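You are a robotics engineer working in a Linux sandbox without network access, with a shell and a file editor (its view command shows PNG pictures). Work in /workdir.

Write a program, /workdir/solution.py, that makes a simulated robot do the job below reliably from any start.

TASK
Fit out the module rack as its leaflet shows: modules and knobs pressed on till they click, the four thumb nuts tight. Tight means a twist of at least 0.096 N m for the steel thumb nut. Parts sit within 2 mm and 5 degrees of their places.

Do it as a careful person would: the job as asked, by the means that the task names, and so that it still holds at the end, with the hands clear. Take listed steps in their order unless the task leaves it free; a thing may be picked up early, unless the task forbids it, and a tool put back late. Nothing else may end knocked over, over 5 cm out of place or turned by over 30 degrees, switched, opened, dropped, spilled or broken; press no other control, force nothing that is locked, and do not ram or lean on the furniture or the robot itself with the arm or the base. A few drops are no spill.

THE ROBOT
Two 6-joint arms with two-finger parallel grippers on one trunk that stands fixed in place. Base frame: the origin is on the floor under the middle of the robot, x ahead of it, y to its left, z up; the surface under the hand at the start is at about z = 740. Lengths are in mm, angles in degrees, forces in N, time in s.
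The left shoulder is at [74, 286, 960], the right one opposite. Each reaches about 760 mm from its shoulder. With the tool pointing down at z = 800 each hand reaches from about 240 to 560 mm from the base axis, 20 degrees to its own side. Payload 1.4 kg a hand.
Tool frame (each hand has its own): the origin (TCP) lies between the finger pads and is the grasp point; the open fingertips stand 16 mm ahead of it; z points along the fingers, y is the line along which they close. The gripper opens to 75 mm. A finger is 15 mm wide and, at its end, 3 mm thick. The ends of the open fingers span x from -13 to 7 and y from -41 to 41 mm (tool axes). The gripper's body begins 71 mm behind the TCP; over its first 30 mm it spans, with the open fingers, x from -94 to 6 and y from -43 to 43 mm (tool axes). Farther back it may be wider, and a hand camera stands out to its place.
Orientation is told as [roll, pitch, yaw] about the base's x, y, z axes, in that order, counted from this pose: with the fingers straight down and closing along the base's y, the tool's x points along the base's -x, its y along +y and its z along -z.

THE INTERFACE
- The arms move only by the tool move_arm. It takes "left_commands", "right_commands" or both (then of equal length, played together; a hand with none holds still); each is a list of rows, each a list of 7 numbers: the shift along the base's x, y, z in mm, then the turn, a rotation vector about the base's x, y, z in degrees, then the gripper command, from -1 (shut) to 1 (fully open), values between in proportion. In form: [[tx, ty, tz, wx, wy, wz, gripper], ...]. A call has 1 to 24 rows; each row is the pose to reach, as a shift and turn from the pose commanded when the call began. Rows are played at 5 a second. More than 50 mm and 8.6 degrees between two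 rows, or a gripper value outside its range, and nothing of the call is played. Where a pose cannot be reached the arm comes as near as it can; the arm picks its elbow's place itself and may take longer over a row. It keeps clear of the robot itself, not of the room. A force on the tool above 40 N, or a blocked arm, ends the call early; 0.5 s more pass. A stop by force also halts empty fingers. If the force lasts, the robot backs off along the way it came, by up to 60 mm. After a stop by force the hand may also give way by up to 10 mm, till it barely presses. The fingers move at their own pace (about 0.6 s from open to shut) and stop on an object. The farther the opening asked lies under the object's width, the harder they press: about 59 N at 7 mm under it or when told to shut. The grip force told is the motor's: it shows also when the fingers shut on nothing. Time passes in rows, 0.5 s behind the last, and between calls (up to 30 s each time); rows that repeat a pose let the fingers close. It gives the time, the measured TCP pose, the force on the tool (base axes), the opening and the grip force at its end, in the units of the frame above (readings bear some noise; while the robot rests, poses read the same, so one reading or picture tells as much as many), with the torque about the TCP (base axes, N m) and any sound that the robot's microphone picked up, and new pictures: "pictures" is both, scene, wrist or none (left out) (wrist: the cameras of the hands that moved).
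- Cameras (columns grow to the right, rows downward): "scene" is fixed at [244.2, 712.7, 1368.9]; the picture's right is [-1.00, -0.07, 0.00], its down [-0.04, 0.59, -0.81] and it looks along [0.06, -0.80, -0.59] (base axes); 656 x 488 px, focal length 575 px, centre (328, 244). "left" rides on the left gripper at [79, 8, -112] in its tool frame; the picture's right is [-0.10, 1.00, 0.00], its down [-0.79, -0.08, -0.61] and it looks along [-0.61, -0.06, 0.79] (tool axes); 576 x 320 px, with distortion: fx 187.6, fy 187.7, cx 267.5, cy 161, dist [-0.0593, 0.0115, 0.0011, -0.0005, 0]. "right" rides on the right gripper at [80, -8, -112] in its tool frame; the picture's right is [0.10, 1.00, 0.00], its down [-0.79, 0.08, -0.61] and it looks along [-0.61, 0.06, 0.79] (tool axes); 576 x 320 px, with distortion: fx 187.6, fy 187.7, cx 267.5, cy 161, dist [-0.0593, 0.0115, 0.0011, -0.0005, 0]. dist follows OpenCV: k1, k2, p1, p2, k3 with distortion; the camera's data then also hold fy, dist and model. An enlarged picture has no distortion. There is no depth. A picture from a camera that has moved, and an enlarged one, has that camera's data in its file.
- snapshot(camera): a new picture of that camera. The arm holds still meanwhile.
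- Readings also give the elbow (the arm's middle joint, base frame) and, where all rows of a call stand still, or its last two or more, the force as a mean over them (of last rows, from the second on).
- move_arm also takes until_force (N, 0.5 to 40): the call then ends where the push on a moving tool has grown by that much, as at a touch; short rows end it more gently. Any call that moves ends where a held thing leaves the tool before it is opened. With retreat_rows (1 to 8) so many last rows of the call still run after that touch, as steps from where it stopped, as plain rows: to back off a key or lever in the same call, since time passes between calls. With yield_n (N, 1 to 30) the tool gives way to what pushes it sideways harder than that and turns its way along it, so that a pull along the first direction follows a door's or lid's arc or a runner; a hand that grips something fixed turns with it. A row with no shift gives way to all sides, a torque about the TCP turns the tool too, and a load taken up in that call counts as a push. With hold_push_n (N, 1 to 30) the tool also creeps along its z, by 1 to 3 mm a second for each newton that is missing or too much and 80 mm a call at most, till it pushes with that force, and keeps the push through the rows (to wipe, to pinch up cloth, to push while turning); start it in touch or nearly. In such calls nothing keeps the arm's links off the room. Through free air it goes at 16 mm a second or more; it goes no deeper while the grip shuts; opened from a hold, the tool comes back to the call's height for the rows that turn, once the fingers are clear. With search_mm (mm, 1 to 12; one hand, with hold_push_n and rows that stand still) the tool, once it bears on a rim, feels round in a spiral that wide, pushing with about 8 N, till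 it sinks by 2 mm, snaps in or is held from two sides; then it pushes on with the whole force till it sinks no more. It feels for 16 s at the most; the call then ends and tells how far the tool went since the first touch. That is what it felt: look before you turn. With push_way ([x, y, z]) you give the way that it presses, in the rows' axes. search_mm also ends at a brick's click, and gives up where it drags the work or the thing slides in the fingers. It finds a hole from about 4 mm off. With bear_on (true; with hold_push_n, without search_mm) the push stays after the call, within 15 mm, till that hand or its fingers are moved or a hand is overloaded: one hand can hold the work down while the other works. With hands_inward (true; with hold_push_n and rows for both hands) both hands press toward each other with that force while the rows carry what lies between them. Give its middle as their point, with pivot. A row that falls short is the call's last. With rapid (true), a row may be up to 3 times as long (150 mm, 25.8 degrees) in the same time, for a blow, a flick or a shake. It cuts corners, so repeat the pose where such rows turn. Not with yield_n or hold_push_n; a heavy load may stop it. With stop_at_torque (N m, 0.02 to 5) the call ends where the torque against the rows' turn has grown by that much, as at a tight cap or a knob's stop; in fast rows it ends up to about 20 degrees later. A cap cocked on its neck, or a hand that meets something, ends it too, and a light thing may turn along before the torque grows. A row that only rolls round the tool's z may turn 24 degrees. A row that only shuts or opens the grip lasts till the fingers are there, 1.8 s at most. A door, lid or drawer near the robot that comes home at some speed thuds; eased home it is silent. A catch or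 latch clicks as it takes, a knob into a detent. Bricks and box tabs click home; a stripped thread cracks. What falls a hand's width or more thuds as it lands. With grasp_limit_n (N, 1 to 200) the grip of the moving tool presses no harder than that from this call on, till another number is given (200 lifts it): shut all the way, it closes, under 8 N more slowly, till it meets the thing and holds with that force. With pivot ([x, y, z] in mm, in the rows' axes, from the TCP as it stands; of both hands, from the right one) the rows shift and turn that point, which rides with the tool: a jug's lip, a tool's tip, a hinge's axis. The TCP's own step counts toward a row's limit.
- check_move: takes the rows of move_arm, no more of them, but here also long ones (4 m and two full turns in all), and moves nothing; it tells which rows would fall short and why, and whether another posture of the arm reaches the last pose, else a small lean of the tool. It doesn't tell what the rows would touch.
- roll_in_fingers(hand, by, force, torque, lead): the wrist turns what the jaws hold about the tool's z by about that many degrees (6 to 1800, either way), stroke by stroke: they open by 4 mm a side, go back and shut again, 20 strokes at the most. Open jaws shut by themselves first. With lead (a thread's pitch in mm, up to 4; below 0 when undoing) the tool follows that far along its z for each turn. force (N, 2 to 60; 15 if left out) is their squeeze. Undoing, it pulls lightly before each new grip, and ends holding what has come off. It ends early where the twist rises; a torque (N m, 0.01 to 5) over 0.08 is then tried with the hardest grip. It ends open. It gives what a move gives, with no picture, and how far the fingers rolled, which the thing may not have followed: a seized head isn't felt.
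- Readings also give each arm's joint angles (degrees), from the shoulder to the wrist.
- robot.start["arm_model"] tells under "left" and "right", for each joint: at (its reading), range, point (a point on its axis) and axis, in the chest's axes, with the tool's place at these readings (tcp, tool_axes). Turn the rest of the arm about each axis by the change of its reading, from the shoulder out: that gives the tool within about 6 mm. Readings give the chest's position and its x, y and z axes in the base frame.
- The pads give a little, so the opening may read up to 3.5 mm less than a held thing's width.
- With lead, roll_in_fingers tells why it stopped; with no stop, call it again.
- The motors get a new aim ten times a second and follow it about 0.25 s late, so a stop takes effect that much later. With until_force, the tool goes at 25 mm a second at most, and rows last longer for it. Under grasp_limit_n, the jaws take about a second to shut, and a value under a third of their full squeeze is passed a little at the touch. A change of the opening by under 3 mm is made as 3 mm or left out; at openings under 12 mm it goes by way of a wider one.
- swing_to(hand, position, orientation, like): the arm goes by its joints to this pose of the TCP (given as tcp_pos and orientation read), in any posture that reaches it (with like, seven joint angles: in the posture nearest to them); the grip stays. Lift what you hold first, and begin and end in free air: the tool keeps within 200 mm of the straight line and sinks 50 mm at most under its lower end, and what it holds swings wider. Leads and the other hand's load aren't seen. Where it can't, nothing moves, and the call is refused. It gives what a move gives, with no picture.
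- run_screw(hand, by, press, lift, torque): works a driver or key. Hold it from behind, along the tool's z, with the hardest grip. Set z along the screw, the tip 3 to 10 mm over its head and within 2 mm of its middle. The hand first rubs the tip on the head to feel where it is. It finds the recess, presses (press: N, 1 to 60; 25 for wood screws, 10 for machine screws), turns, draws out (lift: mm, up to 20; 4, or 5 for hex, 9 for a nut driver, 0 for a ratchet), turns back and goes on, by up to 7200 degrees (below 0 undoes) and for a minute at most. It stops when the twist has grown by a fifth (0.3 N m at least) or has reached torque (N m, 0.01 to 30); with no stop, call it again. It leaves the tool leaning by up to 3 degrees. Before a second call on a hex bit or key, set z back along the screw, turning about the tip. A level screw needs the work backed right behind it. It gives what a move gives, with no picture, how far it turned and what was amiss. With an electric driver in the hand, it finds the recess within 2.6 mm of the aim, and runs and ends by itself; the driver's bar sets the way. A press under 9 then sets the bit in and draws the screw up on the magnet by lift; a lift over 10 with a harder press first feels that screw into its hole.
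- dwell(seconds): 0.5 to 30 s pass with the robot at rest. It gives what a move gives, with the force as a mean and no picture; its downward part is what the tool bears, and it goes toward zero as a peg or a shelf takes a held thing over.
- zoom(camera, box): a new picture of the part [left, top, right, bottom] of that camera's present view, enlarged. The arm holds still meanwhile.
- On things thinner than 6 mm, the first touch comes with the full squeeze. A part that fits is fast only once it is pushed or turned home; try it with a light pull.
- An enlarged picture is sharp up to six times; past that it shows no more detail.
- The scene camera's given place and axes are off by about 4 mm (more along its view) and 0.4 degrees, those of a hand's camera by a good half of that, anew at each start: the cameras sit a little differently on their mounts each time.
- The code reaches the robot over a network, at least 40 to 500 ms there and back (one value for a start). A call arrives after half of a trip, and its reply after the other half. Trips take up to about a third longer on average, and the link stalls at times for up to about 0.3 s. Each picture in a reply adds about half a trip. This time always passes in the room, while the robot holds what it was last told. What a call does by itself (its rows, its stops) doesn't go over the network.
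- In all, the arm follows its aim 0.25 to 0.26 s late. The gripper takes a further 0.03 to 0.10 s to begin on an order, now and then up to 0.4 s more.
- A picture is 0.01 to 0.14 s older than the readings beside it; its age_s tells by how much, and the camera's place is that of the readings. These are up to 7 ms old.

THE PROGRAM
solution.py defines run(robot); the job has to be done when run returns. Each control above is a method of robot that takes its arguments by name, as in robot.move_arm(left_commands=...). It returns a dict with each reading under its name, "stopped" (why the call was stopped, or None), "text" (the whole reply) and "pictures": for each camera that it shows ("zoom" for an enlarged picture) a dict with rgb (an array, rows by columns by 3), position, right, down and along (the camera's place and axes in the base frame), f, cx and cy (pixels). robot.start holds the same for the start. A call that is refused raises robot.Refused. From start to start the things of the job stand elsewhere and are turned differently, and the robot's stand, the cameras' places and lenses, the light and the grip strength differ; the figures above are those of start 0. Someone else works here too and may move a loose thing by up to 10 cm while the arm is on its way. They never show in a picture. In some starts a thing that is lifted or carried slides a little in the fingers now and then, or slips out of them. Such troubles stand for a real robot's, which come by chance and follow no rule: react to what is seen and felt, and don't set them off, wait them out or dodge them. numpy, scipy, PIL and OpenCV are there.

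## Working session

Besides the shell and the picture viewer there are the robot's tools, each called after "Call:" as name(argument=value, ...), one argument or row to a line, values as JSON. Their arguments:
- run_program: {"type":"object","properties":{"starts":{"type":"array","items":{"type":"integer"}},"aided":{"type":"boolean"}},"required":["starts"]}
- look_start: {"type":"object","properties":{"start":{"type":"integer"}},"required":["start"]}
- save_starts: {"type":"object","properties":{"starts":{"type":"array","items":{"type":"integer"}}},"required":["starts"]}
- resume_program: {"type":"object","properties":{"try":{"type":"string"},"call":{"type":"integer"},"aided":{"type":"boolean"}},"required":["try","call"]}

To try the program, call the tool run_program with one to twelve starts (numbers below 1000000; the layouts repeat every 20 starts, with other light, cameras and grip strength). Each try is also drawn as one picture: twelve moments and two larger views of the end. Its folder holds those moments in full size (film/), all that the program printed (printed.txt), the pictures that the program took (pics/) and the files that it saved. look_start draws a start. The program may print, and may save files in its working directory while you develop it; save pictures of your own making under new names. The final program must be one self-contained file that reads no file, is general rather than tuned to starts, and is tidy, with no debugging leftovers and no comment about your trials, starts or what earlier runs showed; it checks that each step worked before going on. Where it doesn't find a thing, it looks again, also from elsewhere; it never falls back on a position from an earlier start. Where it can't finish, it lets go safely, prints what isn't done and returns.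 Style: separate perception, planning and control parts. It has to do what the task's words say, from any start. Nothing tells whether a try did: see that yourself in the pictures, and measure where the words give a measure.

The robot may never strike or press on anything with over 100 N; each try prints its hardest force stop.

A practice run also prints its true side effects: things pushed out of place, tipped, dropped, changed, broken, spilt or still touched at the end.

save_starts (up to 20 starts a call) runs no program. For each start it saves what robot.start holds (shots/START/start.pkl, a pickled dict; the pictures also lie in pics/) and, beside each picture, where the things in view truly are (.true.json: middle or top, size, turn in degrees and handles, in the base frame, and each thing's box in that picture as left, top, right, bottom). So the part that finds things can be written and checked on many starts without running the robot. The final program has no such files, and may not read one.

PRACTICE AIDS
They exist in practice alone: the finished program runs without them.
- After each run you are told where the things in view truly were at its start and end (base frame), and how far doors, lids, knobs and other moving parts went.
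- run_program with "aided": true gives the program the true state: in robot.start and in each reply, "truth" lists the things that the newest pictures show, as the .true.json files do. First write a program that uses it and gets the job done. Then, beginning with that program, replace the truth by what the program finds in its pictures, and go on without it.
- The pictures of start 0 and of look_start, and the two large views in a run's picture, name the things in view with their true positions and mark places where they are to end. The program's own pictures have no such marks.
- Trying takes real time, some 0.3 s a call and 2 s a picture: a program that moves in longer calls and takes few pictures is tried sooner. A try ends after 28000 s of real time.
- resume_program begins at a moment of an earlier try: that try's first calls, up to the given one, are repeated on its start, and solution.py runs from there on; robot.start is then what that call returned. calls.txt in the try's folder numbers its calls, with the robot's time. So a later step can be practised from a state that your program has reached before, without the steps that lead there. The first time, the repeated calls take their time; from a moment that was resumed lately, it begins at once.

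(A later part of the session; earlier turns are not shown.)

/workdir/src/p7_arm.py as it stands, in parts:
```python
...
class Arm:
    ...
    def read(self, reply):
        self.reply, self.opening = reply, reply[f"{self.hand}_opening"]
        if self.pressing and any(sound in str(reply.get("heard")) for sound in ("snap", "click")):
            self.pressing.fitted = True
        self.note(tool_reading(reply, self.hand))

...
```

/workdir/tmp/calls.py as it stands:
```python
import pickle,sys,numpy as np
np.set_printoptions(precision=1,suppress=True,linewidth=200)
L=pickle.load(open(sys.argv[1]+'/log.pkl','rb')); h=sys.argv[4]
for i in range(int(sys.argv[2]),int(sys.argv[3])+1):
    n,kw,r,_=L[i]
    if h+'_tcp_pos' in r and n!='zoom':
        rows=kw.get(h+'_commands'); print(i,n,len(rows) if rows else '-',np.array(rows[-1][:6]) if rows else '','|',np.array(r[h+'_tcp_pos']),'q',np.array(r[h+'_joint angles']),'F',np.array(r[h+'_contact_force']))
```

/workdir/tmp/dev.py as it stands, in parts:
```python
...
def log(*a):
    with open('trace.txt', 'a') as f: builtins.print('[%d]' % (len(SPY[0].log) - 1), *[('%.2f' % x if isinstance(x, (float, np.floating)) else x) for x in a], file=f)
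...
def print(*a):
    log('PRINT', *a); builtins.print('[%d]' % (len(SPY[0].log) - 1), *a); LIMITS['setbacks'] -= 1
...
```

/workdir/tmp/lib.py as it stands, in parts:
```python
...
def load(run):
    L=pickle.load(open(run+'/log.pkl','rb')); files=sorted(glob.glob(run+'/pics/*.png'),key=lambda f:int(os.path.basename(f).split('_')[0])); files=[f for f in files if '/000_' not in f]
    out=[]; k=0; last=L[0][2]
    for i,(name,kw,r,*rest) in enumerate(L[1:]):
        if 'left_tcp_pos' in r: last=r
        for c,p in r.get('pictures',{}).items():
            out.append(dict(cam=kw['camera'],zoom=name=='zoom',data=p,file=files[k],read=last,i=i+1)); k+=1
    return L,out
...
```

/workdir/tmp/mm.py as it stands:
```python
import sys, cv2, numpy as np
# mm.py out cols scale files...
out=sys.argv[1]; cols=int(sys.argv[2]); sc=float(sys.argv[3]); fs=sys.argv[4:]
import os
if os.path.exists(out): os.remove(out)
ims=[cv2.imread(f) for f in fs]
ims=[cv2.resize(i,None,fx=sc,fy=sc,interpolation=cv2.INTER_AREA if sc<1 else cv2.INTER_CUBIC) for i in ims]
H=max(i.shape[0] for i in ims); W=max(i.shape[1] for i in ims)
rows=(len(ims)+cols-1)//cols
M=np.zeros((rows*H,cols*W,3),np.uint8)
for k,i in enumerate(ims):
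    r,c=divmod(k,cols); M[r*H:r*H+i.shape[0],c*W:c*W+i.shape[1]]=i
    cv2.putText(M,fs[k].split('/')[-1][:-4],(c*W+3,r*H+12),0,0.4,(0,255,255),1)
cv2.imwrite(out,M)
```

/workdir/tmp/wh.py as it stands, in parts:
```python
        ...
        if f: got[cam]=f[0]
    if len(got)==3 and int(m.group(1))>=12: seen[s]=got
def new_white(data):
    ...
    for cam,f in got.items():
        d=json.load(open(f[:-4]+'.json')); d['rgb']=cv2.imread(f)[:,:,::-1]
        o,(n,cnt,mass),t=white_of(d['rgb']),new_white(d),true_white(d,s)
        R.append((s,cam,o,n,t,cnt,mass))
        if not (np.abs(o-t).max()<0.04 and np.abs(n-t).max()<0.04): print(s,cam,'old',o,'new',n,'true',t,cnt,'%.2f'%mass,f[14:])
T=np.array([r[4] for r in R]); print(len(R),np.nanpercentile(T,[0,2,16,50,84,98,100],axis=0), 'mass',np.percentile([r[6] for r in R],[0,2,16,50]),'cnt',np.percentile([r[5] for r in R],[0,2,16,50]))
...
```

```bash
cd /workdir && export OPENBLAS_NUM_THREADS=1 && python3 - <<'EOF'
s=open('tmp/wh.py').read()
s=s.replace("d=json.load(open(f[:-4]+'.json')); d['rgb']","d=json.load(open(f[:-4]+'.json')) if os.path.exists(f[:-4]+'.json') else dict(pickle.load(open(os.path.dirname(f)+'/../log.pkl','rb'))[0][2]['pictures'][cam]); d['rgb']")
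s=s.replace("if len(got)==3 and","if len(got)==3 and os.path.exists(run+'/log.pkl') and")
open('tmp/wh.py','w').write(s)
EOF
python3 tmp/wh.py 2>&1 | tail -60
```

```text
127 left old [1.13 1.02 0.85] new [1.09 1.01 0.89] true [1.09 1.01 0.89] 1813 0.36 028_start127/pics/004_left.png
127 right old [1.13 1.01 0.86] new [1.09 1.01 0.9 ] true [1.09 1.01 0.9 ] 2861 0.71 028_start127/pics/022_right.png
130 scene old [1.01 1.04 0.95] new [0.97 1.04 1.  ] true [0.97 1.04 1.  ] 4122 0.56 032_start130/pics/000_scene.png
133 scene old [1.13 1.   0.87] new [1.09 1.   0.91] true [1.09 1.   0.91] 4074 0.58 028_start133/pics/000_scene.png
134 scene old [1.07 1.03 0.9 ] new [1.03 1.02 0.95] true [1.03 1.02 0.95] 3703 0.61 028_start134/pics/000_scene.png
134 left old [1.14 1.02 0.84] new [1.1  1.01 0.88] true [1.1  1.01 0.89] 1985 0.43 028_start134/pics/004_left.png
134 right old [1.14 1.02 0.84] new [1.09 1.02 0.89] true [1.09 1.02 0.89] 1466 0.39 028_start134/pics/023_right.png
205 left old [1.13 1.   0.87] new [1.08 1.   0.92] true [1.09 1.   0.92] 1721 0.39 030_start205/pics/004_left.png
209 left old [1.13 1.02 0.85] new [1.09 1.02 0.9 ] true [1.09 1.01 0.9 ] 1855 0.41 030_start209/pics/004_left.png
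217 scene old [1.1  1.02 0.88] new [1.05 1.02 0.93] true [1.05 1.02 0.93] 3777 0.41 031_start217/pics/000_scene.png
217 right old [1.11 1.03 0.87] new [1.06 1.02 0.92] true [1.06 1.02 0.92] 4105 0.35 031_start217/pics/022_right.png
224 scene old [1.11 1.01 0.88] new [1.07 1.   0.93] true [1.07 1.   0.93] 4728 0.59 032_start224/pics/000_scene.png
224 left old [1.11 1.01 0.88] new [1.06 1.   0.94] true [1.06 1.   0.94] 1133 0.39 032_start224/pics/004_left.png
226 left old [1.13 1.01 0.86] new [1.09 1.   0.91] true [1.09 1.   0.91] 3320 0.35 032_start226/pics/004_left.png
226 right old [1.13 1.01 0.86] new [1.08 1.   0.91] true [1.09 1.   0.91] 3854 0.45 032_start226/pics/024_right.png
233 left old [1.13 1.01 0.86] new [1.07 1.01 0.92] true [1.08 1.   0.92] 1840 0.38 032_start233/pics/004_left.png
243 left old [1.15 1.02 0.84] new [1.16 1.01 0.83] true [1.11 1.01 0.88] 3840 0.20 033_start243/pics/004_left.png
243 right old [1.13 1.01 0.86] new [1.08 1.01 0.91] true [1.09 1.01 0.9 ] 4075 0.22 033_start243/pics/026_right.png
247 right old [1.06 1.03 0.91] new [1.01 1.03 0.96] true [1.01 1.03 0.96] 2906 0.71 033_start247/pics/022_right.png
253 left old [1.11 1.02 0.86] new [1.07 1.02 0.91] true [1.08 1.02 0.91] 2031 0.34 033_start253/pics/004_left.png
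254 right old [1.15 1.   0.85] new [1.11 0.99 0.9 ] true [1.11 0.99 0.9 ] 1744 0.36 033_start254/pics/022_right.png
255 left old [1.13 1.02 0.85] new [1.08 1.01 0.91] true [1.09 1.01 0.9 ] 2795 0.31 033_start255/pics/004_left.png
255 right old [1.14 1.02 0.84] new [1.1  1.01 0.89] true [1.1  1.01 0.89] 2404 0.31 033_start255/pics/022_right.png
256 right old [1.1  1.02 0.88] new [1.06 1.02 0.93] true [1.06 1.02 0.92] 3816 0.51 033_start256/pics/021_right.png
258 right old [1.1  1.   0.89] new [1.07 1.   0.94] true [1.07 1.   0.93] 3432 0.58 033_start258/pics/023_right.png
274 left old [1.15 1.02 0.83] new [1.11 1.01 0.88] true [1.11 1.01 0.88] 1963 0.41 034_start274/pics/004_left.png
274 right old [1.14 1.03 0.83] new [1.1  1.02 0.88] true [1.1  1.02 0.88] 1450 0.37 034_start274/pics/021_right.png
294 left old [1.11 1.02 0.87] new [1.07 1.01 0.92] true [1.06 1.01 0.93] 2218 0.41 035_start294/pics/004_left.png
300 left old [1.12 1.02 0.87] new [1.06 1.01 0.93] true [1.06 1.01 0.93] 4049 0.24 036_start300/pics/004_left.png
300 right old [1.11 1.02 0.88] new [1.07 1.01 0.92] true [1.07 1.01 0.92] 3901 0.28 036_start300/pics/022_right.png
307 right old [1.09 1.03 0.88] new [1.05 1.02 0.92] true [1.05 1.02 0.92] 2956 0.71 036_start307/pics/023_right.png
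309 left old [1.14 1.01 0.85] new [1.1 1.  0.9] true [1.1 1.  0.9] 1844 0.39 036_start309/pics/004_left.png
311 left old [1.11 1.   0.89] new [1.06 1.   0.94] true [1.06 1.   0.94] 3207 0.57 036_start311/pics/005_left.png
311 right old [1.07 1.02 0.92] new [1.01 1.01 0.98] true [1.01 1.01 0.98] 4065 0.63 036_start311/pics/025_right.png
313 left old [1.12 1.03 0.86] new [1.08 1.02 0.9 ] true [1.08 1.02 0.9 ] 1870 0.35 036_start313/pics/004_left.png
314 right old [1.14 1.02 0.85] new [1.09 1.01 0.9 ] true [1.09 1.01 0.9 ] 1458 0.39 036_start314/pics/022_right.png
317 right old [1.12 1.01 0.87] new [1.07 1.   0.92] true [1.08 1.   0.92] 3608 0.31 036_start317/pics/026_right.png
320 right old [1.1 1.  0.9] new [1.05 0.99 0.96] true [1.05 0.99 0.96] 4460 0.31 037_start320/pics/030_right.png
321 left old [1.11 1.   0.89] new [1.07 0.99 0.94] true [1.07 0.99 0.94] 3554 0.35 037_start321/pics/004_left.png
323 left old [1.05 1.02 0.93] new [1.01 1.01 0.98] true [1.01 1.01 0.98] 4472 0.22 037_start323/pics/004_left.png
323 right old [1.07 1.01 0.92] new [1.08 1.   0.92] true [1.03 1.   0.97] 4661 0.21 037_start323/pics/035_right.png
325 left old [1.09 1.01 0.9 ] new [1.03 1.01 0.96] true [1.04 1.01 0.96] 2107 0.37 037_start325/pics/004_left.png
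325 right old [1.11 1.01 0.88] new [1.05 1.   0.94] true [1.05 1.   0.94] 2580 0.46 037_start325/pics/024_right.png
328 left old [1.09 1.03 0.87] new [1.04 1.03 0.93] true [1.04 1.03 0.93] 2465 0.41 037_start328/pics/004_left.png
334 right old [1.12 1.02 0.86] new [1.08 1.01 0.9 ] true [1.08 1.01 0.9 ] 1536 0.37 037_start334/pics/023_right.png
340 right old [1.08 1.   0.92] new [1.04 1.   0.96] true [1.04 1.   0.96] 4031 0.35 042_start340/pics/027_right.png
342 right old [1.12 1.01 0.87] new [1.08 1.   0.92] true [1.08 1.   0.92] 3047 0.33 041_start342/pics/023_right.png
353 left old [1.08 1.02 0.9 ] new [1.03 1.02 0.96] true [1.03 1.01 0.96] 1857 0.40 042_start353/pics/004_left.png
364 right old [1.04 0.93 1.03] new [1.31 0.96 0.74] true [1.31 0.95 0.73] 1962 0.56 043_start364/pics/022_right.png
369 scene old [1.14 1.02 0.84] new [1.1  1.01 0.88] true [1.1  1.01 0.88] 3965 0.63 043_start369/pics/000_scene.png
369 right old [1.09 1.03 0.88] new [1.05 1.02 0.93] true [1.05 1.02 0.93] 2979 0.64 043_start369/pics/023_right.png
374 left old [1.11 1.03 0.86] new [1.08 1.02 0.9 ] true [1.07 1.02 0.91] 1987 0.48 043_start374/pics/004_left.png
374 right old [1.14 1.03 0.83] new [1.1  1.02 0.88] true [1.09 1.02 0.89] 1453 0.39 043_start374/pics/021_right.png
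330 [[0.75 0.95 0.51]
 [1.01 0.99 0.86]
 [1.05 1.   0.89]
 [1.08 1.01 0.91]
 [1.1  1.02 0.94]
 [1.14 1.03 0.98]
 [1.45 1.22 1.05]] mass [0.12 0.19 0.33 0.47] cnt [1133.   1492.64 2377.84 3593.  ]
```

```bash
cd /workdir && export OPENBLAS_NUM_THREADS=1 && sed -i 's/if not (np.abs(o-t).max()<0.04 and np.abs(n-t).max()<0.04)/if not (np.abs(o-t).max()<0.07 and np.abs(n-t).max()<0.035) or abs(n[0]-n[2]-0.17)>0.16/' tmp/wh.py && python3 tmp/wh.py 2>&1 | tail -30
```

```text
1 left old [1.03 1.   0.97] new [1.08 1.01 0.91] true [1.03 1.   0.97] 4527 0.24 020_start1/pics/003_left.png
1 right old [1.01 0.99 1.  ] new [1.   0.99 1.  ] true [1.   0.99 1.  ] 4702 0.25 020_start1/pics/024_right.png
40 left old [1.05 1.01 0.94] new [1.1  1.01 0.89] true [1.05 1.01 0.94] 4298 0.33 021_start40/pics/003_left.png
42 right old [1.16 1.01 0.83] new [1.18 1.01 0.81] true [1.14 1.01 0.86] 3854 0.25 021_start42/pics/022_right.png
43 left old [1.14 1.   0.86] new [1.16 1.   0.84] true [1.13 0.99 0.88] 5212 0.33 021_start43/pics/004_left.png
43 right old [1.1  1.01 0.88] new [1.1  1.02 0.88] true [1.06 1.01 0.93] 4666 0.33 021_start43/pics/031_right.png
44 right old [1.1  1.01 0.9 ] new [1.46 1.04 0.5 ] true [1.45 1.04 0.51] 5000 0.15 021_start44/pics/022_right.png
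45 left old [1.14 0.99 0.86] new [0.8  1.21 0.99] true [0.79 1.22 1.  ] 5462 0.21 021_start45/pics/004_left.png
50 left old [1.07 1.   0.93] new [1.12 1.01 0.87] true [0.75 1.2  1.05] 5253 0.15 021_start50/pics/004_left.png
54 right old [1.03 1.   0.97] new [0.99 0.99 1.02] true [0.99 0.99 1.02] 4713 0.44 021_start54/pics/022_right.png
59 left old [1.1  1.01 0.89] new [1.14 1.01 0.84] true [1.09 1.01 0.89] 4052 0.20 021_start59/pics/003_left.png
63 right old [1.12 1.01 0.86] new [1.13 1.01 0.86] true [1.08 1.01 0.91] 3932 0.21 023_start63/pics/020_right.png
130 scene old [1.01 1.04 0.95] new [0.97 1.04 1.  ] true [0.97 1.04 1.  ] 4122 0.56 032_start130/pics/000_scene.png
223 right old [1.21 0.99 0.81] new [1.19 0.98 0.82] true [1.19 0.99 0.83] 4080 0.28 032_start223/pics/036_right.png
243 left old [1.15 1.02 0.84] new [1.16 1.01 0.83] true [1.11 1.01 0.88] 3840 0.20 033_start243/pics/004_left.png
310 right old [1.01 1.02 0.97] new [1.   1.02 0.99] true [1.   1.02 0.99] 1848 0.47 036_start310/pics/024_right.png
323 right old [1.07 1.01 0.92] new [1.08 1.   0.92] true [1.03 1.   0.97] 4661 0.21 037_start323/pics/035_right.png
364 right old [1.04 0.93 1.03] new [1.31 0.96 0.74] true [1.31 0.95 0.73] 1962 0.56 043_start364/pics/022_right.png
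330 [[0.75 0.95 0.51]
 [1.01 0.99 0.86]
 [1.05 1.   0.89]
 [1.08 1.01 0.91]
 [1.1  1.02 0.94]
 [1.14 1.03 0.98]
 [1.45 1.22 1.05]] mass [0.12 0.19 0.33 0.47] cnt [1133.   1492.64 2377.84 3593.  ]
```

```bash
cd /workdir && python3 tmp/mm.py tmp/a.png 2 1.0 runs/021_start44/pics/022_right.png runs/021_start45/pics/004_left.png runs/021_start50/pics/004_left.png runs/033_start243/pics/004_left.png; cat runs/021_start44/pics/022_right.json; echo; cat runs/021_start45/pics/004_left.json; sed -n 125,215p src/p1_shape.py
```

```text
                points.append([x + radius * np.cos(a), y + radius * np.sin(a), 0] + np.outer(heights, EZ))
                tangents.append(np.tile(EZ, (count, 1)))
                steps.append(np.zeros((count, 3)))
        return np.vstack(points), np.vstack(tangents), np.vstack(steps)


TABLE_Z, BOARD_Z = 740.0, 750.0
COLOURS = ("red", "blue", "yellow", "green")
SLOT_Y = dict(zip(COLOURS, (63.0, 21.0, -21.0, -63.0)))
SEAT_Z, STUD_TOP = 12.7, 74.0                                      # in the rack, above the board
PANEL_Z, SHAFT_TOP, HOLE_X, HANDLE_X = 53.0, 66.5, -60.0, 7.0      # in a module, from the middle of its underside
KNOB_Z, SHAFT_X = 54.8, {"large": -26.0, "small": 46.0}
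RADIUS = {"large": 10.6, "small": 7.75, "nut": 9.15}
HEIGHT = {"large": 17.3, "small": 17.3, "nut": 12.8}
BOARD_HALF = np.array([164.4, 319.3])
# Cross-sections of a finger from its root to its tip: x0, x1, y0, y1 (outward from the pad) and z.
FINGER = np.array([[-90, 5.2, 4.35, 26.8, -65], [-54, 5.3, 2.3, 21.8, -45], [-34, 5.4, 0.5, 12.9, -25],
                   [-21.4, 5.3, -0.25, 6.7, -8], [-13.5, 5.4, -0.3, 5, 4], [-6, 5.7, 0.2, 2.5, 15]])
FINGERTIP_Z, FINGERTIP_HALF, GRIP_POINT = 16.0, 6.2, np.array([-1.0, 0.0, 11.0])       # in the tool frame


def module_shape(colour):
    shape = Shape().box((-67.8, 67.8), (-20.1, 20.1), (50.1, PANEL_Z), colour)
    shape.box((-49.75, 49.75), (-18.6, 18.6), (6.1, 50.1), colour)
    for k in (-1, 1):
        shape.block((*sorted((21 * k, 48 * k)), -16.8, 16.8, 0), (*sorted((19 * k, 49.75 * k)), -18.6, 18.6, 6.1), colour)
    shape.box((HANDLE_X - 3.9, HANDLE_X + 3.9), (-12.9, 12.9), (PANEL_Z, 72.9), "steel", fillet=1.5)
    print_z = (PANEL_Z - 0.1, PANEL_Z + 0.03)
    shape.cylinder(HOLE_X, 0, 3.35, print_z, "any", ["top"])
    for x, dial in ((SHAFT_X["large"], 15.45), (SHAFT_X["small"], 13.45)):
        shape.cylinder(x, 0, dial, print_z, "dark", ["top"])
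        shape.cylinder(x, 0, 4.6, (PANEL_Z, KNOB_Z), "steel", ["top"])
        shape.cylinder(x, 0, 3.0, (KNOB_Z, 65.3), "steel", ["top", "flank"])
    return shape.done()


def rack_shape():
    shape = Shape().box((-50.9, 50.9), (-84, 84), (0, 10), "grey", "none")
    for k in (-1, 1):
        shape.box((-70.9, 70.9), (84 * k, 98 * k), (4.8, 65.4), "brown", fillet=2)
        shape.box((50.9 * k, 68.8 * k), (-84, 84), (0, 62), "grey")
    for y in (-42, 0, 42):
        shape.box((-50.9, 50.9), (y - 1.5, y + 1.5), (0, 58), "grey", "top")
    for colour, y in SLOT_Y.items():
        shape.cylinder(HOLE_X, y, 2.2, (62, STUD_TOP), "steel", ["top", "flank"])
        shape.box((-69.2, -68.8), (y - 16.1, y + 16.1), (44, 58), colour, "front")
        shape.box((-18, 18), (y - 11.8, y + 11.8), (10, 16.8), "green", "top")
    return shape.done()


def knob_shape(size, colour):
    radius, height = RADIUS[size], HEIGHT[size]
    shape = Shape().cylinder(0, 0, radius, (0, height - 1.25), colour)
    shape.cylinder(0, 0, radius - 1.25, (height - 1.25, height - 0.1), colour, [])
    shape.cylinder(0, 0, 0.615 * radius, (height - 0.1, height), "steel", ["top"])
    return shape.cylinder(0, 0, 3.2, (-0.03, 0), "dark", ["bottom"]).done()


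def nut_shape():
    shape = Shape().cylinder(0, 0, RADIUS["nut"], (3.6, HEIGHT["nut"]), "steel")
    shape.cylinder(0, 0, 6.6, (0, 3.6), "steel", ["flank", "bottom"])
    return shape.cylinder(0, 0, 2.5, (-0.03, HEIGHT["nut"] + 0.03), "any", ["top", "bottom"]).done()


def board_shape():
    x, y = np.outer(BOARD_HALF, [-1, 1])
    shape = Shape().box(x, y, (-0.1, 0), "grey", "top").box(x, y, (-10, -0.1), "any", "none")
    return shape.box((-200, 220), (-345, 345), (-40, -10), "wood", "none").done()


def finger_blocks(shape, opening, sides=(-1, 1), sections=slice(None)):
    for k in sides:
        cuts = [(x0, x1, *sorted((k * (opening / 2 + y0), k * (opening / 2 + y1))), z)
                for x0, x1, y0, y1, z in FINGER[sections]]
        for root, tip in zip(cuts, cuts[1:]):
            shape.block(root, tip, "dark", "all" if root[4] > -30 else "none", fillet=1e-3)
    return shape


def hand_shape(opening):
    """The gripper as its own camera sees it."""
    return finger_blocks(Shape(), opening).box((-94, 12), (-46, 46), (-101, -66), "dark", "none").done()cat: runs/021_start44/pics/022_right.json: No such file or directory
cat: runs/021_start45/pics/004_left.json: No such file or directory
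```

View /workdir/tmp/a.png

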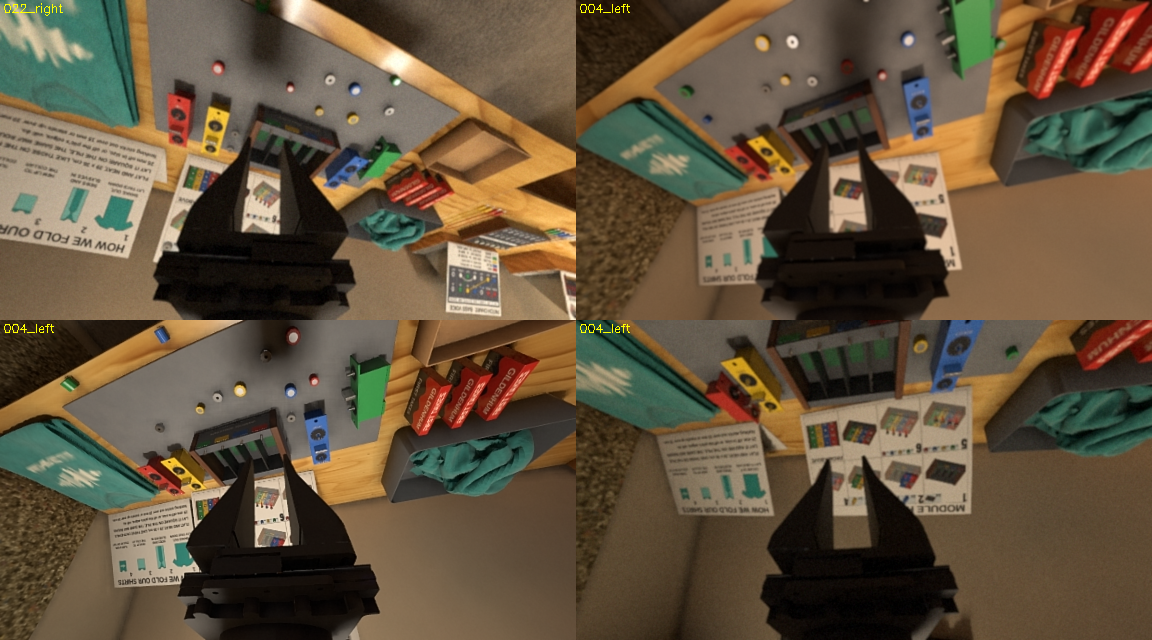

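```bash
cd /workdir && export OPENBLAS_NUM_THREADS=1 && cat src/p0_geom.py | sed -n 1,200p
```

```text
"""Fits out the module rack as its leaflet shows.

Sections: geometry and kinematics, shapes of the things, perception, planning, control, and the job.
Lengths are in mm and angles in radians, unless a name or a comment says degrees. A pose is a 4 x 4 matrix.
"""
import contextlib
import copy
import functools
import itertools
from collections import namedtuple

import cv2
import numpy as np
from scipy.spatial.transform import Rotation

# ======================================================================================================
# Geometry and kinematics
# ======================================================================================================

DEG = np.pi / 180
EX, EY, EZ = np.eye(3)
HANDS = ("left", "right")
SIDE = {"left": 1.0, "right": -1.0}


def rot(vector):
    return cv2.Rodrigues(np.asarray(vector, float))[0]


def rotvec(matrix):
    return Rotation.from_matrix(matrix).as_rotvec()


def unit(v):
    return v / (np.linalg.norm(v, axis=-1, keepdims=True) + 1e-12)


def pose(p=(0, 0, 0), R=np.eye(3)):
    T = np.eye(4)
    T[:3, :3], T[:3, 3] = R, p
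    return T


def inverse(T):
    return pose(-T[:3, :3].T @ T[:3, 3], T[:3, :3].T)


def carry(T, points):
    return np.asarray(points, float) @ T[:3, :3].T + T[:3, 3]


def carry_all(poses, points):
    return points @ poses[:, :3, :3].transpose(0, 2, 1) + poses[:, None, :3, 3]


def poses_of(points, axes):
    poses = np.tile(np.eye(4), (len(axes), 1, 1))
    poses[:, :3, :3], poses[:, :3, 3] = axes, points
    return poses


def shifted(T, shift):
    """A pose, or a stack of them, moved without turning."""
    T = T.copy()
    T[..., :3, 3] += shift
    return T


def nudged(T, twist):
    """The pose shifted by twist[:3] and turned about its own origin by twist[3:], both in the outer axes."""
    return pose(T[:3, 3] + twist[:3], rot(twist[3:]) @ T[:3, :3])


def twist_to(A, B):
    return np.r_[B[:3, 3] - A[:3, 3], rotvec(B[:3, :3] @ A[:3, :3].T)]


def skew(v):
    return np.array([[0, -v[2], v[1]], [v[2], 0, -v[0]], [-v[1], v[0], 0]])


def lever(offset):
    """Turns a twist about one point into the same twist about a point that lies offset from it."""
    M = np.eye(6)
    M[:3, 3:] = -skew(offset)
    return M


def angle_between(a, b):
    return np.arccos(np.clip(unit(a) @ unit(b), -1, 1))


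def turn_onto(a, b):
    """The shortest turn that takes direction a to direction b."""
    axis = np.cross(a, b)
    if np.linalg.norm(axis) < 1e-9:
        axis = np.cross(a, EX if abs(unit(a)[0]) < 0.9 else EY)
    return rot(unit(axis) * angle_between(a, b))


def wrapped(angle):
    return (angle + np.pi) % (2 * np.pi) - np.pi


def rots(axis, angles):
    """Turns about one coordinate axis (0, 1 or 2), for an array of angles."""
    angles = np.asarray(angles, float)
    i, j = (axis + 1) % 3, (axis + 2) % 3
    R = np.zeros(angles.shape + (3, 3))
    R[..., axis, axis] = 1
    R[..., i, i] = R[..., j, j] = np.cos(angles)
    R[..., j, i] = np.sin(angles)
    R[..., i, j] = -R[..., j, i]
    return R


TOOL_DOWN = np.diag([-1.0, 1.0, -1.0])
TOOL_ON_WRIST = np.array([[0, 0, 1.0], [0, 1, 0], [-1, 0, 0]])
TCP_FROM_WRIST = np.array([44.0, 0.0, 166.3])
SHOULDER_OUT, SHOULDER_Z, UPPER_ARM, FOREARM, FOREARM_RISE, WRIST = 20.0, 960.0, 264.0, 245.0, 60.0, 74.0
# The joint ranges, less a reserve; the elbow is kept short of full stretch.
JOINT_LOW = np.array([-140, -84, -66, -86, -84, -115]) * DEG
JOINT_HIGH = np.array([140, 114, 82, 86.5, 84, 115]) * DEG
EASY_LOW = np.array([-140, -84, -58, -86, -84, -115]) * DEG     # the readings of a nearly straight arm are unreliable


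def tool_axes(yaw, tilt):
    """Tool axes with a level closing line. A positive tilt lowers the camera's side of the hand."""
    return rots(2, yaw) @ rots(1, -np.asarray(tilt, float)) @ TOOL_DOWN


def arm_base(hand):
    return np.array([60.0, 300.0 * SIDE[hand], 0.0])


def joint_frames(hand, q):
    """A point on each joint's axis, the axes, and the tool's pose."""
    turn = rots(2, q[0])
    upper, fore, wrist = (turn @ rots(1, a) for a in np.cumsum(q[1:4]))
    hand_axes = wrist @ rots(2, q[4])
    R = hand_axes @ rots(0, q[5]) @ TOOL_ON_WRIST
    foot = arm_base(hand) + SHOULDER_Z * EZ
    shoulder = foot + SHOULDER_OUT * turn[:, 0]
    elbow = shoulder + UPPER_ARM * upper[:, 2]
    fore_end = elbow + fore @ [FOREARM, 0, FOREARM_RISE]
    centre = fore_end + WRIST * wrist[:, 0]
    points = np.array([foot, shoulder, elbow, fore_end, centre, centre])
    axes = np.array([EZ, turn[:, 1], turn[:, 1], turn[:, 1], wrist[:, 2], hand_axes[:, 0]])
    return points, axes, pose(centre + R @ TCP_FROM_WRIST, R)


def forward(hand, q):
    return joint_frames(hand, q)[2]


def jacobian(hand, q):
    points, axes, T = joint_frames(hand, q)
    return np.hstack([np.cross(axes, T[:3, 3] - points), axes]).T


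def joints_for(hand, T):
    """Joint angles for one tool pose or a stack of them; NaN where the arm is too short."""
    R = T[..., :3, :3]
    centre = T[..., :3, 3] - R @ TCP_FROM_WRIST - arm_base(hand)
    q0 = np.arctan2(centre[..., 1], centre[..., 0])
    M = rots(2, -q0) @ R @ TOOL_ON_WRIST.T
    pitch = np.arctan2(-M[..., 2, 0], M[..., 0, 0])
    pitch = np.where(pitch < -np.pi / 2, pitch + 2 * np.pi, pitch)
    out = np.hypot(centre[..., 0], centre[..., 1]) - WRIST * np.cos(pitch) - SHOULDER_OUT
    up = centre[..., 2] + WRIST * np.sin(pitch) - SHOULDER_Z
    lower = np.hypot(FOREARM, FOREARM_RISE)
    cosine = (out ** 2 + up ** 2 - UPPER_ARM ** 2 - lower ** 2) / (2 * UPPER_ARM * lower)
    bend = np.arccos(np.where(np.abs(cosine) <= 1, cosine, np.nan))
    q1 = np.arctan2(out, up) - np.arctan2(lower * np.sin(bend), UPPER_ARM + lower * np.cos(bend))
    q2 = bend + np.arctan2(FOREARM_RISE, FOREARM) - np.pi / 2
    return np.stack([q0, q1, q2, pitch - q1 - q2, np.arcsin(np.clip(M[..., 1, 0], -1, 1)),
                     np.arctan2(-M[..., 1, 2], M[..., 1, 1])], -1)


def joint_room(q, low=JOINT_LOW):
    """How far the nearest joint is from its end; negative out of reach."""
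    return np.nan_to_num(np.minimum(q - low, JOINT_HIGH - q).min(-1), nan=-1.0)
```

```bash
cd /workdir && grep "FIT\|PLAN\|PRINT\|MOUNTED\|STROKES\|TIGHT\|SET\|SNATCH" runs/043_start370/trace.txt | awk -F'[][]' '$2>=260' | cut -c1-150 | head -70
```

```text
[329]    TIGHT True
[338]    TIGHT True
[339] FIT nut red True 750.30 cpu 10.53
[340]  PLAN thumb nut final cost 3.6/0.9 right w18/34 yaw76 tilt22 roll-1 -> [-60.  21.  66.] a0 yaw74 tilt23 roll-0 cpu 0
[365]  MOUNTED thumb nut False 803.20
[367]  PLAN thumb nut final cost 2.7/0.2 right w18/34 yaw97 tilt22 roll0 -> [-60.  21.  66.] a0 yaw74 tilt23 roll-0 cpu 0
[452] PRINT Setback: the thumb nut has shifted in the fingers.
[454]  PLAN thumb nut via cost 1.4/0.2 right w18/34 yaw97 tilt22 roll0 -> [-173.   11.   -0.] a0 yaw115 tilt18 roll-1 cpu 0
[461]  SET thumb nut 971.50
[461]  PLAN thumb nut final cost 3.0/0.2 right w18/34 yaw94 tilt22 roll-0 -> [-60.  21.  66.] a0 yaw74 tilt23 roll-0 cpu 0
[502] PRINT Setback: the thumb nut has shifted in the fingers.
[504]  PLAN thumb nut via cost 1.5/0.2 right w18/34 yaw94 tilt22 roll-0 -> [-118. -111.   -0.] a0 yaw14 tilt21 roll0 cpu 0
[511]  SET thumb nut 1057.70
[515]  PLAN thumb nut final cost 2.8/0.2 right w18/34 yaw138 tilt22 roll-0 -> [-60.  21.  66.] a0 yaw74 tilt23 roll-0 cpu 0
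[602] PRINT Setback: the thumb nut has shifted in the fingers.
[604]  PLAN thumb nut via cost 1.4/0.2 right w18/34 yaw138 tilt22 roll-0 -> [-157.   -3.   -0.] a0 yaw-44 tilt21 roll-0 cpu 0
[612]  SET thumb nut 1240.80
[614]  PLAN thumb nut final cost 2.7/0.2 right w18/34 yaw128 tilt22 roll-0 -> [-60.  21.  66.] a0 yaw74 tilt23 roll-0 cpu 0
[705] PRINT Setback: the thumb nut does not find its seat.
[707]  PLAN thumb nut via cost 1.3/0.2 right w18/34 yaw128 tilt22 roll-0 -> [-155.   -2.   -0.] a0 yaw56 tilt20 roll0 cpu 0
[714]  SET thumb nut 1423.40
[721]  PLAN thumb nut final cost 3.5/0.9 right w18/34 yaw109 tilt22 roll-0 -> [-60.  21.  66.] a0 yaw74 tilt23 roll-0 cpu 0
[820] PRINT Setback: the thumb nut does not find its seat.
[822]  PLAN thumb nut via cost 2.2/0.9 right w18/34 yaw109 tilt22 roll-0 -> [-174.  -25.   -0.] a0 yaw117 tilt20 roll-0 cpu 0
[829]  SET thumb nut 1637.70
[831]  PLAN thumb nut final cost 2.8/0.2 right w18/34 yaw-38 tilt22 roll0 -> [-60.  21.  66.] a0 yaw74 tilt23 roll-0 cpu 0
[925] PRINT Setback: the thumb nut does not find its seat.
[927]  PLAN thumb nut via cost 1.4/0.2 right w18/34 yaw-38 tilt22 roll0 -> [-163.   -9.   -0.] a0 yaw65 tilt20 roll0 cpu 0
[934]  SET thumb nut 1826.10
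[936]  PLAN thumb nut final cost 2.8/0.2 right w18/34 yaw133 tilt22 roll-0 -> [-60.  21.  66.] a0 yaw74 tilt23 roll-0 cpu 0
[1052] PRINT Setback: the thumb nut has shifted in the fingers.
[1054]  PLAN thumb nut via cost 1.3/0.2 right w18/34 yaw133 tilt22 roll-0 -> [-159.   -2.   -0.] a0 yaw65 tilt20 roll-2 cpu 0
[1062]  SET thumb nut 2127.80
[1064]  PLAN thumb nut final cost 2.8/0.2 right w18/34 yaw127 tilt22 roll-0 -> [-60.  21.  66.] a0 yaw74 tilt23 roll-0 cpu 0
[1163] PRINT Setback: the thumb nut does not find its seat.
[1165]  PLAN thumb nut via cost 1.3/0.2 right w18/34 yaw127 tilt22 roll-0 -> [-158.   -4.   -0.] a0 yaw26 tilt18 roll0 cpu 0
[1172]  SET thumb nut 2335.10
[1174]  PLAN thumb nut final cost 2.8/0.2 right w18/34 yaw121 tilt22 roll0 -> [-60.  21.  66.] a0 yaw74 tilt23 roll-0 cpu 0
[1278] PRINT Setback: the thumb nut does not find its seat.
[1280]  PLAN thumb nut via cost 1.4/0.2 right w18/34 yaw121 tilt22 roll0 -> [-162.   -6.   -0.] a0 yaw-26 tilt21 roll-1 cpu 0
[1287]  SET thumb nut 2552.10
[1289]  PLAN thumb nut final cost 2.8/0.2 right w18/34 yaw125 tilt22 roll-0 -> [-60.  21.  66.] a0 yaw74 tilt23 roll-0 cpu 0
[1384] PRINT Setback: the thumb nut does not find its seat.
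[1386]  PLAN thumb nut via cost 1.3/0.2 right w18/34 yaw125 tilt22 roll-0 -> [-153.   -1.   -0.] a0 yaw108 tilt20 roll-2 cpu 0
[1393]  SET thumb nut 2752.10
[1395]  PLAN thumb nut final cost 2.8/0.2 right w18/34 yaw-49 tilt22 roll0 -> [-60.  21.  66.] a0 yaw74 tilt23 roll-0 cpu 0
[1489] PRINT Setback: the thumb nut does not find its seat.
[1489] FIT nut blue False 2936.80 cpu 103.05
[1491]  PLAN thumb nut via cost 1.6/0.2 right w18/34 yaw-49 tilt22 roll0 -> [-190.   17.   -0.] a0 yaw-7 tilt21 roll-0 cpu 0
[1498]  SET thumb nut 2955.20
[1502]  PLAN thumb nut final cost 2.0/0.2 right w18/34 yaw-1 tilt22 roll0 -> [-60. -21.  66.] a0 yaw59 tilt23 roll-0 cpu 0
[1526]  MOUNTED thumb nut False 3006.50
[1532]  STROKES right 11 yaw104 tilt20 roll0 yaw-46 tilt20 roll0
[1604]    TIGHT False
[1616]    TIGHT True
[1626]    TIGHT True
[1628] FIT nut yellow True 3254.70 cpu 14.58
[1629]  PLAN thumb nut final cost 1.2/0.0 right w18/34 yaw36 tilt15 roll-0 -> [-60. -63.  66.] a0 yaw74 tilt15 roll-0 cpu 0
[1658]  MOUNTED thumb nut False 3310.90
[1660]  STROKES right 15 yaw130 tilt8 roll0 yaw-80 tilt8 roll0
[1714]    TIGHT False
[1723]    TIGHT True
[1733]    TIGHT True
[1734] FIT nut green True 3504.40 cpu 7.25
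[1808]  NOPLAN thumb nut
[1808]  SNATCH thumb nut None
[1808] PRINT Setback: no hand can bring the thumb nut to its place.
[1905] PRINT Setback: the thumb nut is not to be seen.
```

```bash
cd /workdir && awk -F'[][]' '$2>=346 && $2<=425' runs/043_start370/trace.txt | grep -v "verdict\|NOPLAN" | cut -c1-175
```

```text
[346]    go [ 1.4  2.2 -0.1  0.2 -0.5 -0.2]
[347]     see r f733 cam [-0.1 -0.3  0.6 -0.1  0.1  0. ] B0.84 tn0.67 rlk0.68 blk0.83
[348]    dip [ 0.3  2.3  0.8  0.1 -0.2  0.1] F[-0.9 -0.7  1.4] Mz -0.07 op 34.6
[349]    fingers F[0.1 0.8 1.9] Mz -0.03 op 17.2 moved [ 0.5  0.6 -0.4]
[350]     see r f739 cam [ 0.2  0.1  0.1 -0.1  0.   0.1] B0.86 tn0.76 blk0.84 rsk0.83 held [-0.7  0.  -0.3 -0.1  0.5  0. ]
[352]     see r f739 cam [-0.4  0.7 -0.6  0.  -0.   0.1] B0.86 tn0.72 rlk0.73 blk0.85 rsk0.85 gsk0.82 held [ 0.   0.   0.1  0.   0.1 -0. ]
[352]  PICKED thumb nut [ 2.4  0.  -1.  -0.1  1.   0. ] 779.70
[354]     see r f356 cam [ 0.6 -0.1  1.  -0.   0.  -0. ] R0.64 B0.86 rm0.79 bm0.77 ym0.81 gm0.81 tn0.80 tn0.65 rlk0.87 blk0.86 ylk0.83 rsk0.86 gsk0.83 held [-0.   0.1  0.1 -0.
[355]    go [ 1.  -0.4  2.5  0.5 -0.2 -0. ]
[356]     see r f737 cam [ 0.1 -0.6 -0.1 -0.   0.  -0.1] R0.60 rm0.80 bm0.82 ym0.78 tn0.73 blk0.85 ylk0.86 rsk0.86 held [-0.   0.  -0.1  0.   0.1 -0. ]
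[357]    go [ 1.9  0.9 -1.7  0.1 -0.5  0. ]
[358]     see r f738 cam [ 0.1  0.  -0.  -0.   0.  -0. ] R0.60 rm0.79 bm0.78 ym0.76 tn0.77 tn0.72 blk0.85 rsk0.85 held [-0.  -0.   0.   0.3 -0.1 -0.1]
[359]    dip [ 1.1  1.2  0.4  0.2 -0.1 -0.5] gap [-2.2  2.3  8.7] F[6.5 3.7 5.3] Mz 0.03 op 17.2
[359]    felt 0.72
[360]    go [-1.6  3.5  0.8  0.2  0.2  0.2]
[361]     see r f738 cam [-0.1  0.3  0.1  0.   0.1  0. ] R0.59 rm0.79 bm0.79 ym0.75 tn0.71 tn0.67 blk0.85 ylk0.87 rsk0.85 held [-0.1  0.  -0.1 -0.1  0.1  0.1]
[362]    dip [ 1.   0.9 -4.4 -0.1 -0.2  0.1] gap [1.1 0.9 4.5] F[-0.7  0.6  2.3] Mz -0.02 op 17.2
[364]    press (1.0,) [ 0.   0.2  0.1 -0.1  0.3 -0. ] gap [2.  0.4 4. ] F[-8.6 -7.7 -1.4] Mz 0.03 op 17.2
[365]    fingers F[-3.4 -3.  -1.5] Mz 0.01 op 26.2 moved [-0.  -0.   0.3]
[365]  MOUNTED thumb nut False 803.20
[366]    go [-1.1 -0.4  1.8 -0.2  0.3 -0. ]
[367]     see r f733 cam [-0.9 -0.7  0.1 -0.1  0.4 -0.2] R0.63 rm0.40 bm0.47 ym0.65 gm0.78 tn0.37 tn0.28
[367]    height 4.04
[367]  PLAN thumb nut final cost 2.7/0.2 right w18/34 yaw97 tilt22 roll0 -> [-60.  21.  66.] a0 yaw74 tilt23 roll-0 cpu 0
[370]     see r f533 cam [ 0.4  0.   0.8 -0.1 -0.1  0. ] R0.66 B0.85 bm0.73 ym0.59 tn0.76 ylk0.65 ysk0.73
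[371]    go [ 1.6  0.7  1.5  0.5 -0.5  0. ]
[372]     see r f733 cam [-0.1 -0.1  0.5  0.1 -0.   0.1] tn0.72 ylk0.49 ysk0.71
[373]    go [-0.7 -0.2 -0.3 -0.1  0.1  0.1]
[374]    dip [ 0.7  0.8  0.2  0.1 -0.2 -0.2] F[ 1.1 -0.5  2.7] Mz 0.03 op 34.2
[375]    fingers F[-0.7 -1.6  2.9] Mz 0.01 op 17.6 moved [-0.2 -0.1 -0.2]
[376]     see r f739 cam [ 0.4 -0.8 -0.2  0.1  0.1 -0.2] tn0.75 ylk0.49 ysk0.62 held [-1.   0.1 -0.5 -0.   0.7  0. ]
[378]     see r f740 cam [ 0.6 -0.5 -0.2 -0.1 -0.  -0. ] R0.53 B0.85 tn0.77 rlk0.86 blk0.87 ylk0.66 rsk0.86 held [ 0.1  0.   0.  -0.   0.3  0. ]
[378]  PICKED thumb nut [-0.2  0.1 -0.7 -0.1  1.   0. ] 826.60
[380]     see r f356 cam [ 0.1  0.9  0.5 -0.  -0.   0.1] R0.60 B0.86 rm0.77 bm0.72 ym0.82 tn0.78 rlk0.87 blk0.86 ylk0.83 rsk0.87 gsk0.83 held [-0.   0.   0.  -0.1 -0.5  0. ]
[381]    go [ 0.1  0.9  2.1  0.1 -0.3  0. ]
[382]     see r f738 cam [-0.1 -0.2  0.   0.  -0.  -0. ] R0.57 rm0.79 bm0.71 ym0.78 tn0.67 blk0.85 rsk0.86 held [-0.   0.  -0.1 -0.2  0.1  0.1]
[383]    go [ 0.9  0.8  3.4  0.1 -0.2  0.1]
[384]     see r f738 cam [ 0.1  0.1  0.3  0.1  0.1 -0. ] R0.55 rm0.79 bm0.73 ym0.75 tn0.78 tn0.64 blk0.85 ylk0.87 rsk0.86 held [ 0.   0.1 -0.  -0.2  0.2  0.1]
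[385]    dip [ 3.5  0.2  8.4  0.7 -1.  -0.3] gap [ 0.5  1.4 16.8] F[3.6 1.2 8.5] Mz 0.05 op 17.6
[386]    dip [-3.3  1.4  8.1  0.3 -0.4  0.3] gap [ 0.1  0.6 16.4] F[-1.   0.1  8. ] Mz 0.01 op 17.6
[387]    dip [ 4.7 -0.7  8.5  0.6 -1.  -0.6] gap [ 0.   0.9 16.9] F[4.6 0.7 7.6] Mz 0.08 op 17.6
[388]    dip [-1.2  0.3  8.4  0.2 -0.4 -0.1] gap [-1.1  0.4 16.7] F[3.2 1.  8.7] Mz 0.0 op 17.6
[389]    go [-2.3 -0.2 -5.  -0.4  0.6  0.2]
[390]     see r f738 cam [ 0.3 -0.6 -0.2 -0.1  0.  -0.1] R0.56 rm0.79 bm0.75 ym0.76 tn0.77 tn0.60 blk0.86 ylk0.84 rsk0.87 held [ 0.   0.   0.  -0.1  0.   0. ]
[391]    dip [ 2.3 -1.3  7.9  0.5 -0.8 -0.5] gap [-0.8 -0.2 16.3] F[6.7 2.3 9.7] Mz 0.06 op 17.6
[392]    dip [-3.3  1.5  7.7  0.2 -0.2 -0.1] gap [ 0.1  0.6 16.1] F[5.6 2.1 9.8] Mz -0.01 op 17.6
[393]    dip [ 4.3 -1.4  7.7  0.8 -1.1 -0.7] gap [-0.3  0.3 16.1] F[-2.5 -3.2  6.9] Mz 0.04 op 17.6
[394]    dip [-0.8  0.7  8.   0.3 -0.4 -0.2] gap [-0.1  0.6 16.3] F[7.  2.3 9.4] Mz 0.0 op 17.6
[395]    go [-0.6  0.6  2.7  0.3 -0.4  0. ]
[396]     see r f738 cam [ 0.3 -0.1  0.4  0.  -0.1 -0. ] R0.56 rm0.78 bm0.72 ym0.78 tn0.70 blk0.85 rsk0.86 held [ 0.  -0.1  0.   0.1  0.3 -0. ]
[397]    dip [ 2.7 -0.4  8.4  0.4 -0.7 -0.5] gap [-0.4  0.7 16.8] F[5.2 1.8 9.9] Mz 0.02 op 17.6
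[398]    dip [-3.   1.9  8.   0.2 -0.   0.2] gap [ 0.3  1.  16.4] F[ 5.   3.  10.9] Mz -0.03 op 17.6
[399]    dip [ 5.1 -0.8  8.   0.3 -0.8 -0.7] gap [ 0.3  0.7 16.4] F[6.8 2.3 9.2] Mz 0.06 op 17.6
[400]    dip [-0.4  2.1  7.9  0.3 -0.6  0.2] gap [ 0.4  1.4 16.2] F[5.7 3.1 9.7] Mz -0.01 op 17.6
[401]    go [-2.2 -1.2 -1.9 -0.   0.4  0.1]
[402]     see r f738 cam [-0.   0.2  0.1 -0.   0.   0. ] R0.57 rm0.79 bm0.74 ym0.77 tn0.68 tn0.66 blk0.85 ylk0.87 rsk0.86 held [ 0.   0.  -0.  -0.1  0.1  0. ]
[403]    dip [ 4.4 -0.1  8.2  0.5 -0.9 -0.6] gap [ 1.3  1.  16.6] F[7.6 2.8 9.3] Mz 0.1 op 17.6
[404]    dip [ 2.4  5.1  8.2  0.7 -1.1  0.2] gap [ 6.1  4.4 16.6] F[5.8 3.5 8.1] Mz 0.01 op 17.6
[405]    dip [ 8.1  1.2  8.3  0.7 -1.7 -0.5] gap [ 3.6  2.8 16.7] F[6.7 2.4 8.2] Mz 0.1 op 17.6
[405]    felt 8.74
[406]    go [-1.4  3.5 -0.3 -0.  -0.1  0.3]
[407]     see r f738 cam [0.2 0.1 1.6 0.  0.1 0. ] R0.56 rm0.79 bm0.74 ym0.78 tn0.68 tn0.45 blk0.86 ylk0.87 rsk0.86 held [-0.6  0.1  0.8  0.1  0.3 -0. ]
[407]     find_held 0.53 [-0.5 -2.1  2.6  4.2 -0.1  0.1]
[407]     see r f738 cam [-0. -0.  0. -0.  0. -0.] R0.56 rm0.79 bm0.74 ym0.77 tn0.64 tn0.57 blk0.86 ylk0.87 rsk0.86 held [ 0.2 -0.1  0.5  0.5  0.  -0.2]
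[408]    dip [ 3.5 -0.3  3.3  0.2 -0.9 -0.2] gap [ 4.3 -1.5 13.4] F[8.1 4.1 7.4] Mz 0.05 op 17.6
[409]    go [-0.7 -0.6 -1.3 -0.1 -0.   0. ]
[410]     see r f738 cam [ 0.3 -0.8  0.7 -0.  -0.  -0.1] R0.58 rm0.80 bm0.75 ym0.78 tn0.83 tn0.59 blk0.86 ylk0.82 rsk0.85 held [-0.  -0.1 -0.   0.2  0.1 -0.1]
[411]    dip [ 2.   2.5  5.9  0.5 -0.5 -0.1] gap [-1.2  3.6 14.3] F[6.4 3.7 8.1] Mz 0.04 op 17.6
[411]    felt 6.30
[412]    go [ 0.8  5.5  4.7  0.4 -0.6  0.5]
[413]     see r f738 cam [-0.4  0.7  0.8 -0.   0.   0. ] R0.57 rm0.79 bm0.74 ym0.80 tn0.53 blk0.86 ylk0.86 rsk0.86 held [-0.3 -0.  -0.4  0.  -0.3  0. ]
[413]     find_held 0.56 [-1.2 -2.4  2.2  0.6 -0.1  0.1]
[414]    dip [ 1.   1.7  1.2  0.  -0.5  0.2] gap [ 0.6  0.8 11.6] F[5.5 4.9 7.9] Mz 0.0 op 17.6
[415]    dip [ 2.3  1.1  0.9  0.4 -0.5 -0. ] gap [ 1.7  0.1 12. ] F[5.6 2.6 6.3] Mz 0.04 op 17.6
[416]    dip [ 0.9  0.3  0.1  0.3 -0.3 -0.1] gap [-0.2 -1.  11.8] F[7.2 3.5 7.3] Mz 0.01 op 17.6
[417]    go [-1.8 -2.4 -4.1 -0.3  0.4 -0.1]
[418]     see r f739 cam [ 0.4 -0.3  0.2  0.   0.  -0. ] R0.61 rm0.80 bm0.78 ym0.78 tn0.80 tn0.52 blk0.86 ylk0.82 rsk0.86 held [-0.   0.1  0.  -0.1 -0.3  0. ]
[418]     find_held 0.42 [ 0.5 -1.6 -6.6 -5.7  1.1 -0. ]
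[419]    dip [ 3.5  1.5 -1.   0.6 -0.6 -0. ] gap [ 2.5  0.6 11.7] F[6.5 2.6 5.9] Mz 0.05 op 17.6
[420]    dip [ 3.5  2.9  0.   0.3 -0.8 -0. ] gap [ 2.   1.7 12.3] F[8.2 3.8 6. ] Mz 0.07 op 17.6
[421]    dip [ 2.9  2.8  0.   0.2 -0.6  0. ] gap [ 0.9  1.  12.4] F[4.2 3.3 5.4] Mz -0.01 op 17.6
[422]    dip [ 2.   2.1  0.1  0.3 -0.3 -0. ] gap [-0.4 -0.  12.4] F[3.3 2.2 6.2] Mz 0.0 op 17.4
[423]    dip [ 2.9  1.7 -0.2  0.4 -0.6  0.1] gap [ 1.1 -0.4 12.2] F[1.6 1.9 4.7] Mz -0.04 op 17.4
[424]    dip [ 4.1  1.1 -0.1  0.3 -0.9 -0.4] gap [ 1.9 -1.1 12.4] F[6.8 3.7 6.5] Mz 0.03 op 17.4
[425]    dip [ 2.9  0.5 -0.4  0.2 -0.4 -0.2] gap [ 0.1 -1.6 12. ] F[1.3 0.6 4.7] Mz -0.03 op 17.4
```

```bash
cd /workdir && python3 tmp/calls.py runs/043_start370 362 367 right; grep -n "red small" runs/043_start371/trace.txt | head -8 | cut -c1-170; python3 tmp/mm.py tmp/a.png 2 1.2 runs/043_start370/o0361.jpg runs/043_start370/o0367.jpg; python3 - <<'EOF'
import pickle
L=pickle.load(open('/workdir/runs/043_start370/log.pkl','rb'))
print(L[367][2]['pictures'])
EOF
```

```text
362 move_arm 7 [  1.7  -5.3 -17.9  -0.8  -0.6  -0.6] | [499.6  -7.1 841.7] q [ 32.   52.9   0.   59.5  48.4  75.2 -40.2] F [-0.7  0.6  2.3]
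363 move_arm 20 [  -3.5    9.3    2.1    2.7   -0.5 -113.9] | [497.8  -0.6 842.2] q [ 37.1  64.8   0.   35.9  72.2 113.   75.7] F [-2.5 -5.1 -0.1]
364 move_arm 5 [-1.2 -0.1  4.2  0.6  0.9 -0.2] | [498.1  -1.  842.2] q [ 37.1  65.6   0.   34.3  73.4 113.   75.8] F [-8.6 -7.7 -1.4]
365 move_arm 4 [0. 0. 0. 0. 0. 0.] | [498.6  -1.4 842.6] q [ 37.   65.7   0.   34.2  73.4 113.   75.8] F [-3.4 -3.  -1.5]
366 move_arm 8 [ 0.7 -1.3 24.9 -0.1  0.1 -0. ] | [497.5  -3.  868.2] q [ 37.   69.1   0.   21.6  83.1 113.   75.8] F [-5.9 -3.6 -0.3]
54:[35]     verdict [111.  63.  -3.] 8 n1 red small knob a0 0.62 0.00
130:[66]     verdict [102.  51.   8.] 12 n1 red small knob a0 0.68 0.10
131:[66]  examined red small knob [102.   50.4   8.6] a0 0.79
848:[786]  PLAN red small knob final cost 11.4/6.8 left w16/32 yaw-23 tilt36 roll-15 -> [46. 63. 67.] a0 yaw-45 tilt37 roll0 cpu 0
849:[786]  SNATCH red small knob 6.79 None
860:[799]  PICKED red small knob [ 2.3  0.  -2.7  0.   1.1  0. ] 1985.70
875:[811]  MOUNTED red small knob False 2014.20
891:[836] PRINT Setback: the red small knob is not to be seen.
{'zoom': {'position': array([400.8,  65.4, 938.6]), 'right': array([ 0.5709,  0.8205, -0.0279]), 'down': array([ 0.4065, -0.253 ,  0.878 ]), 'along': array([ 0.7133, -0.5126, -0.4779]), 'f': 732.6, 'cx': 281.7, 'cy': 339.5, 'age_s': 0.024}}
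```

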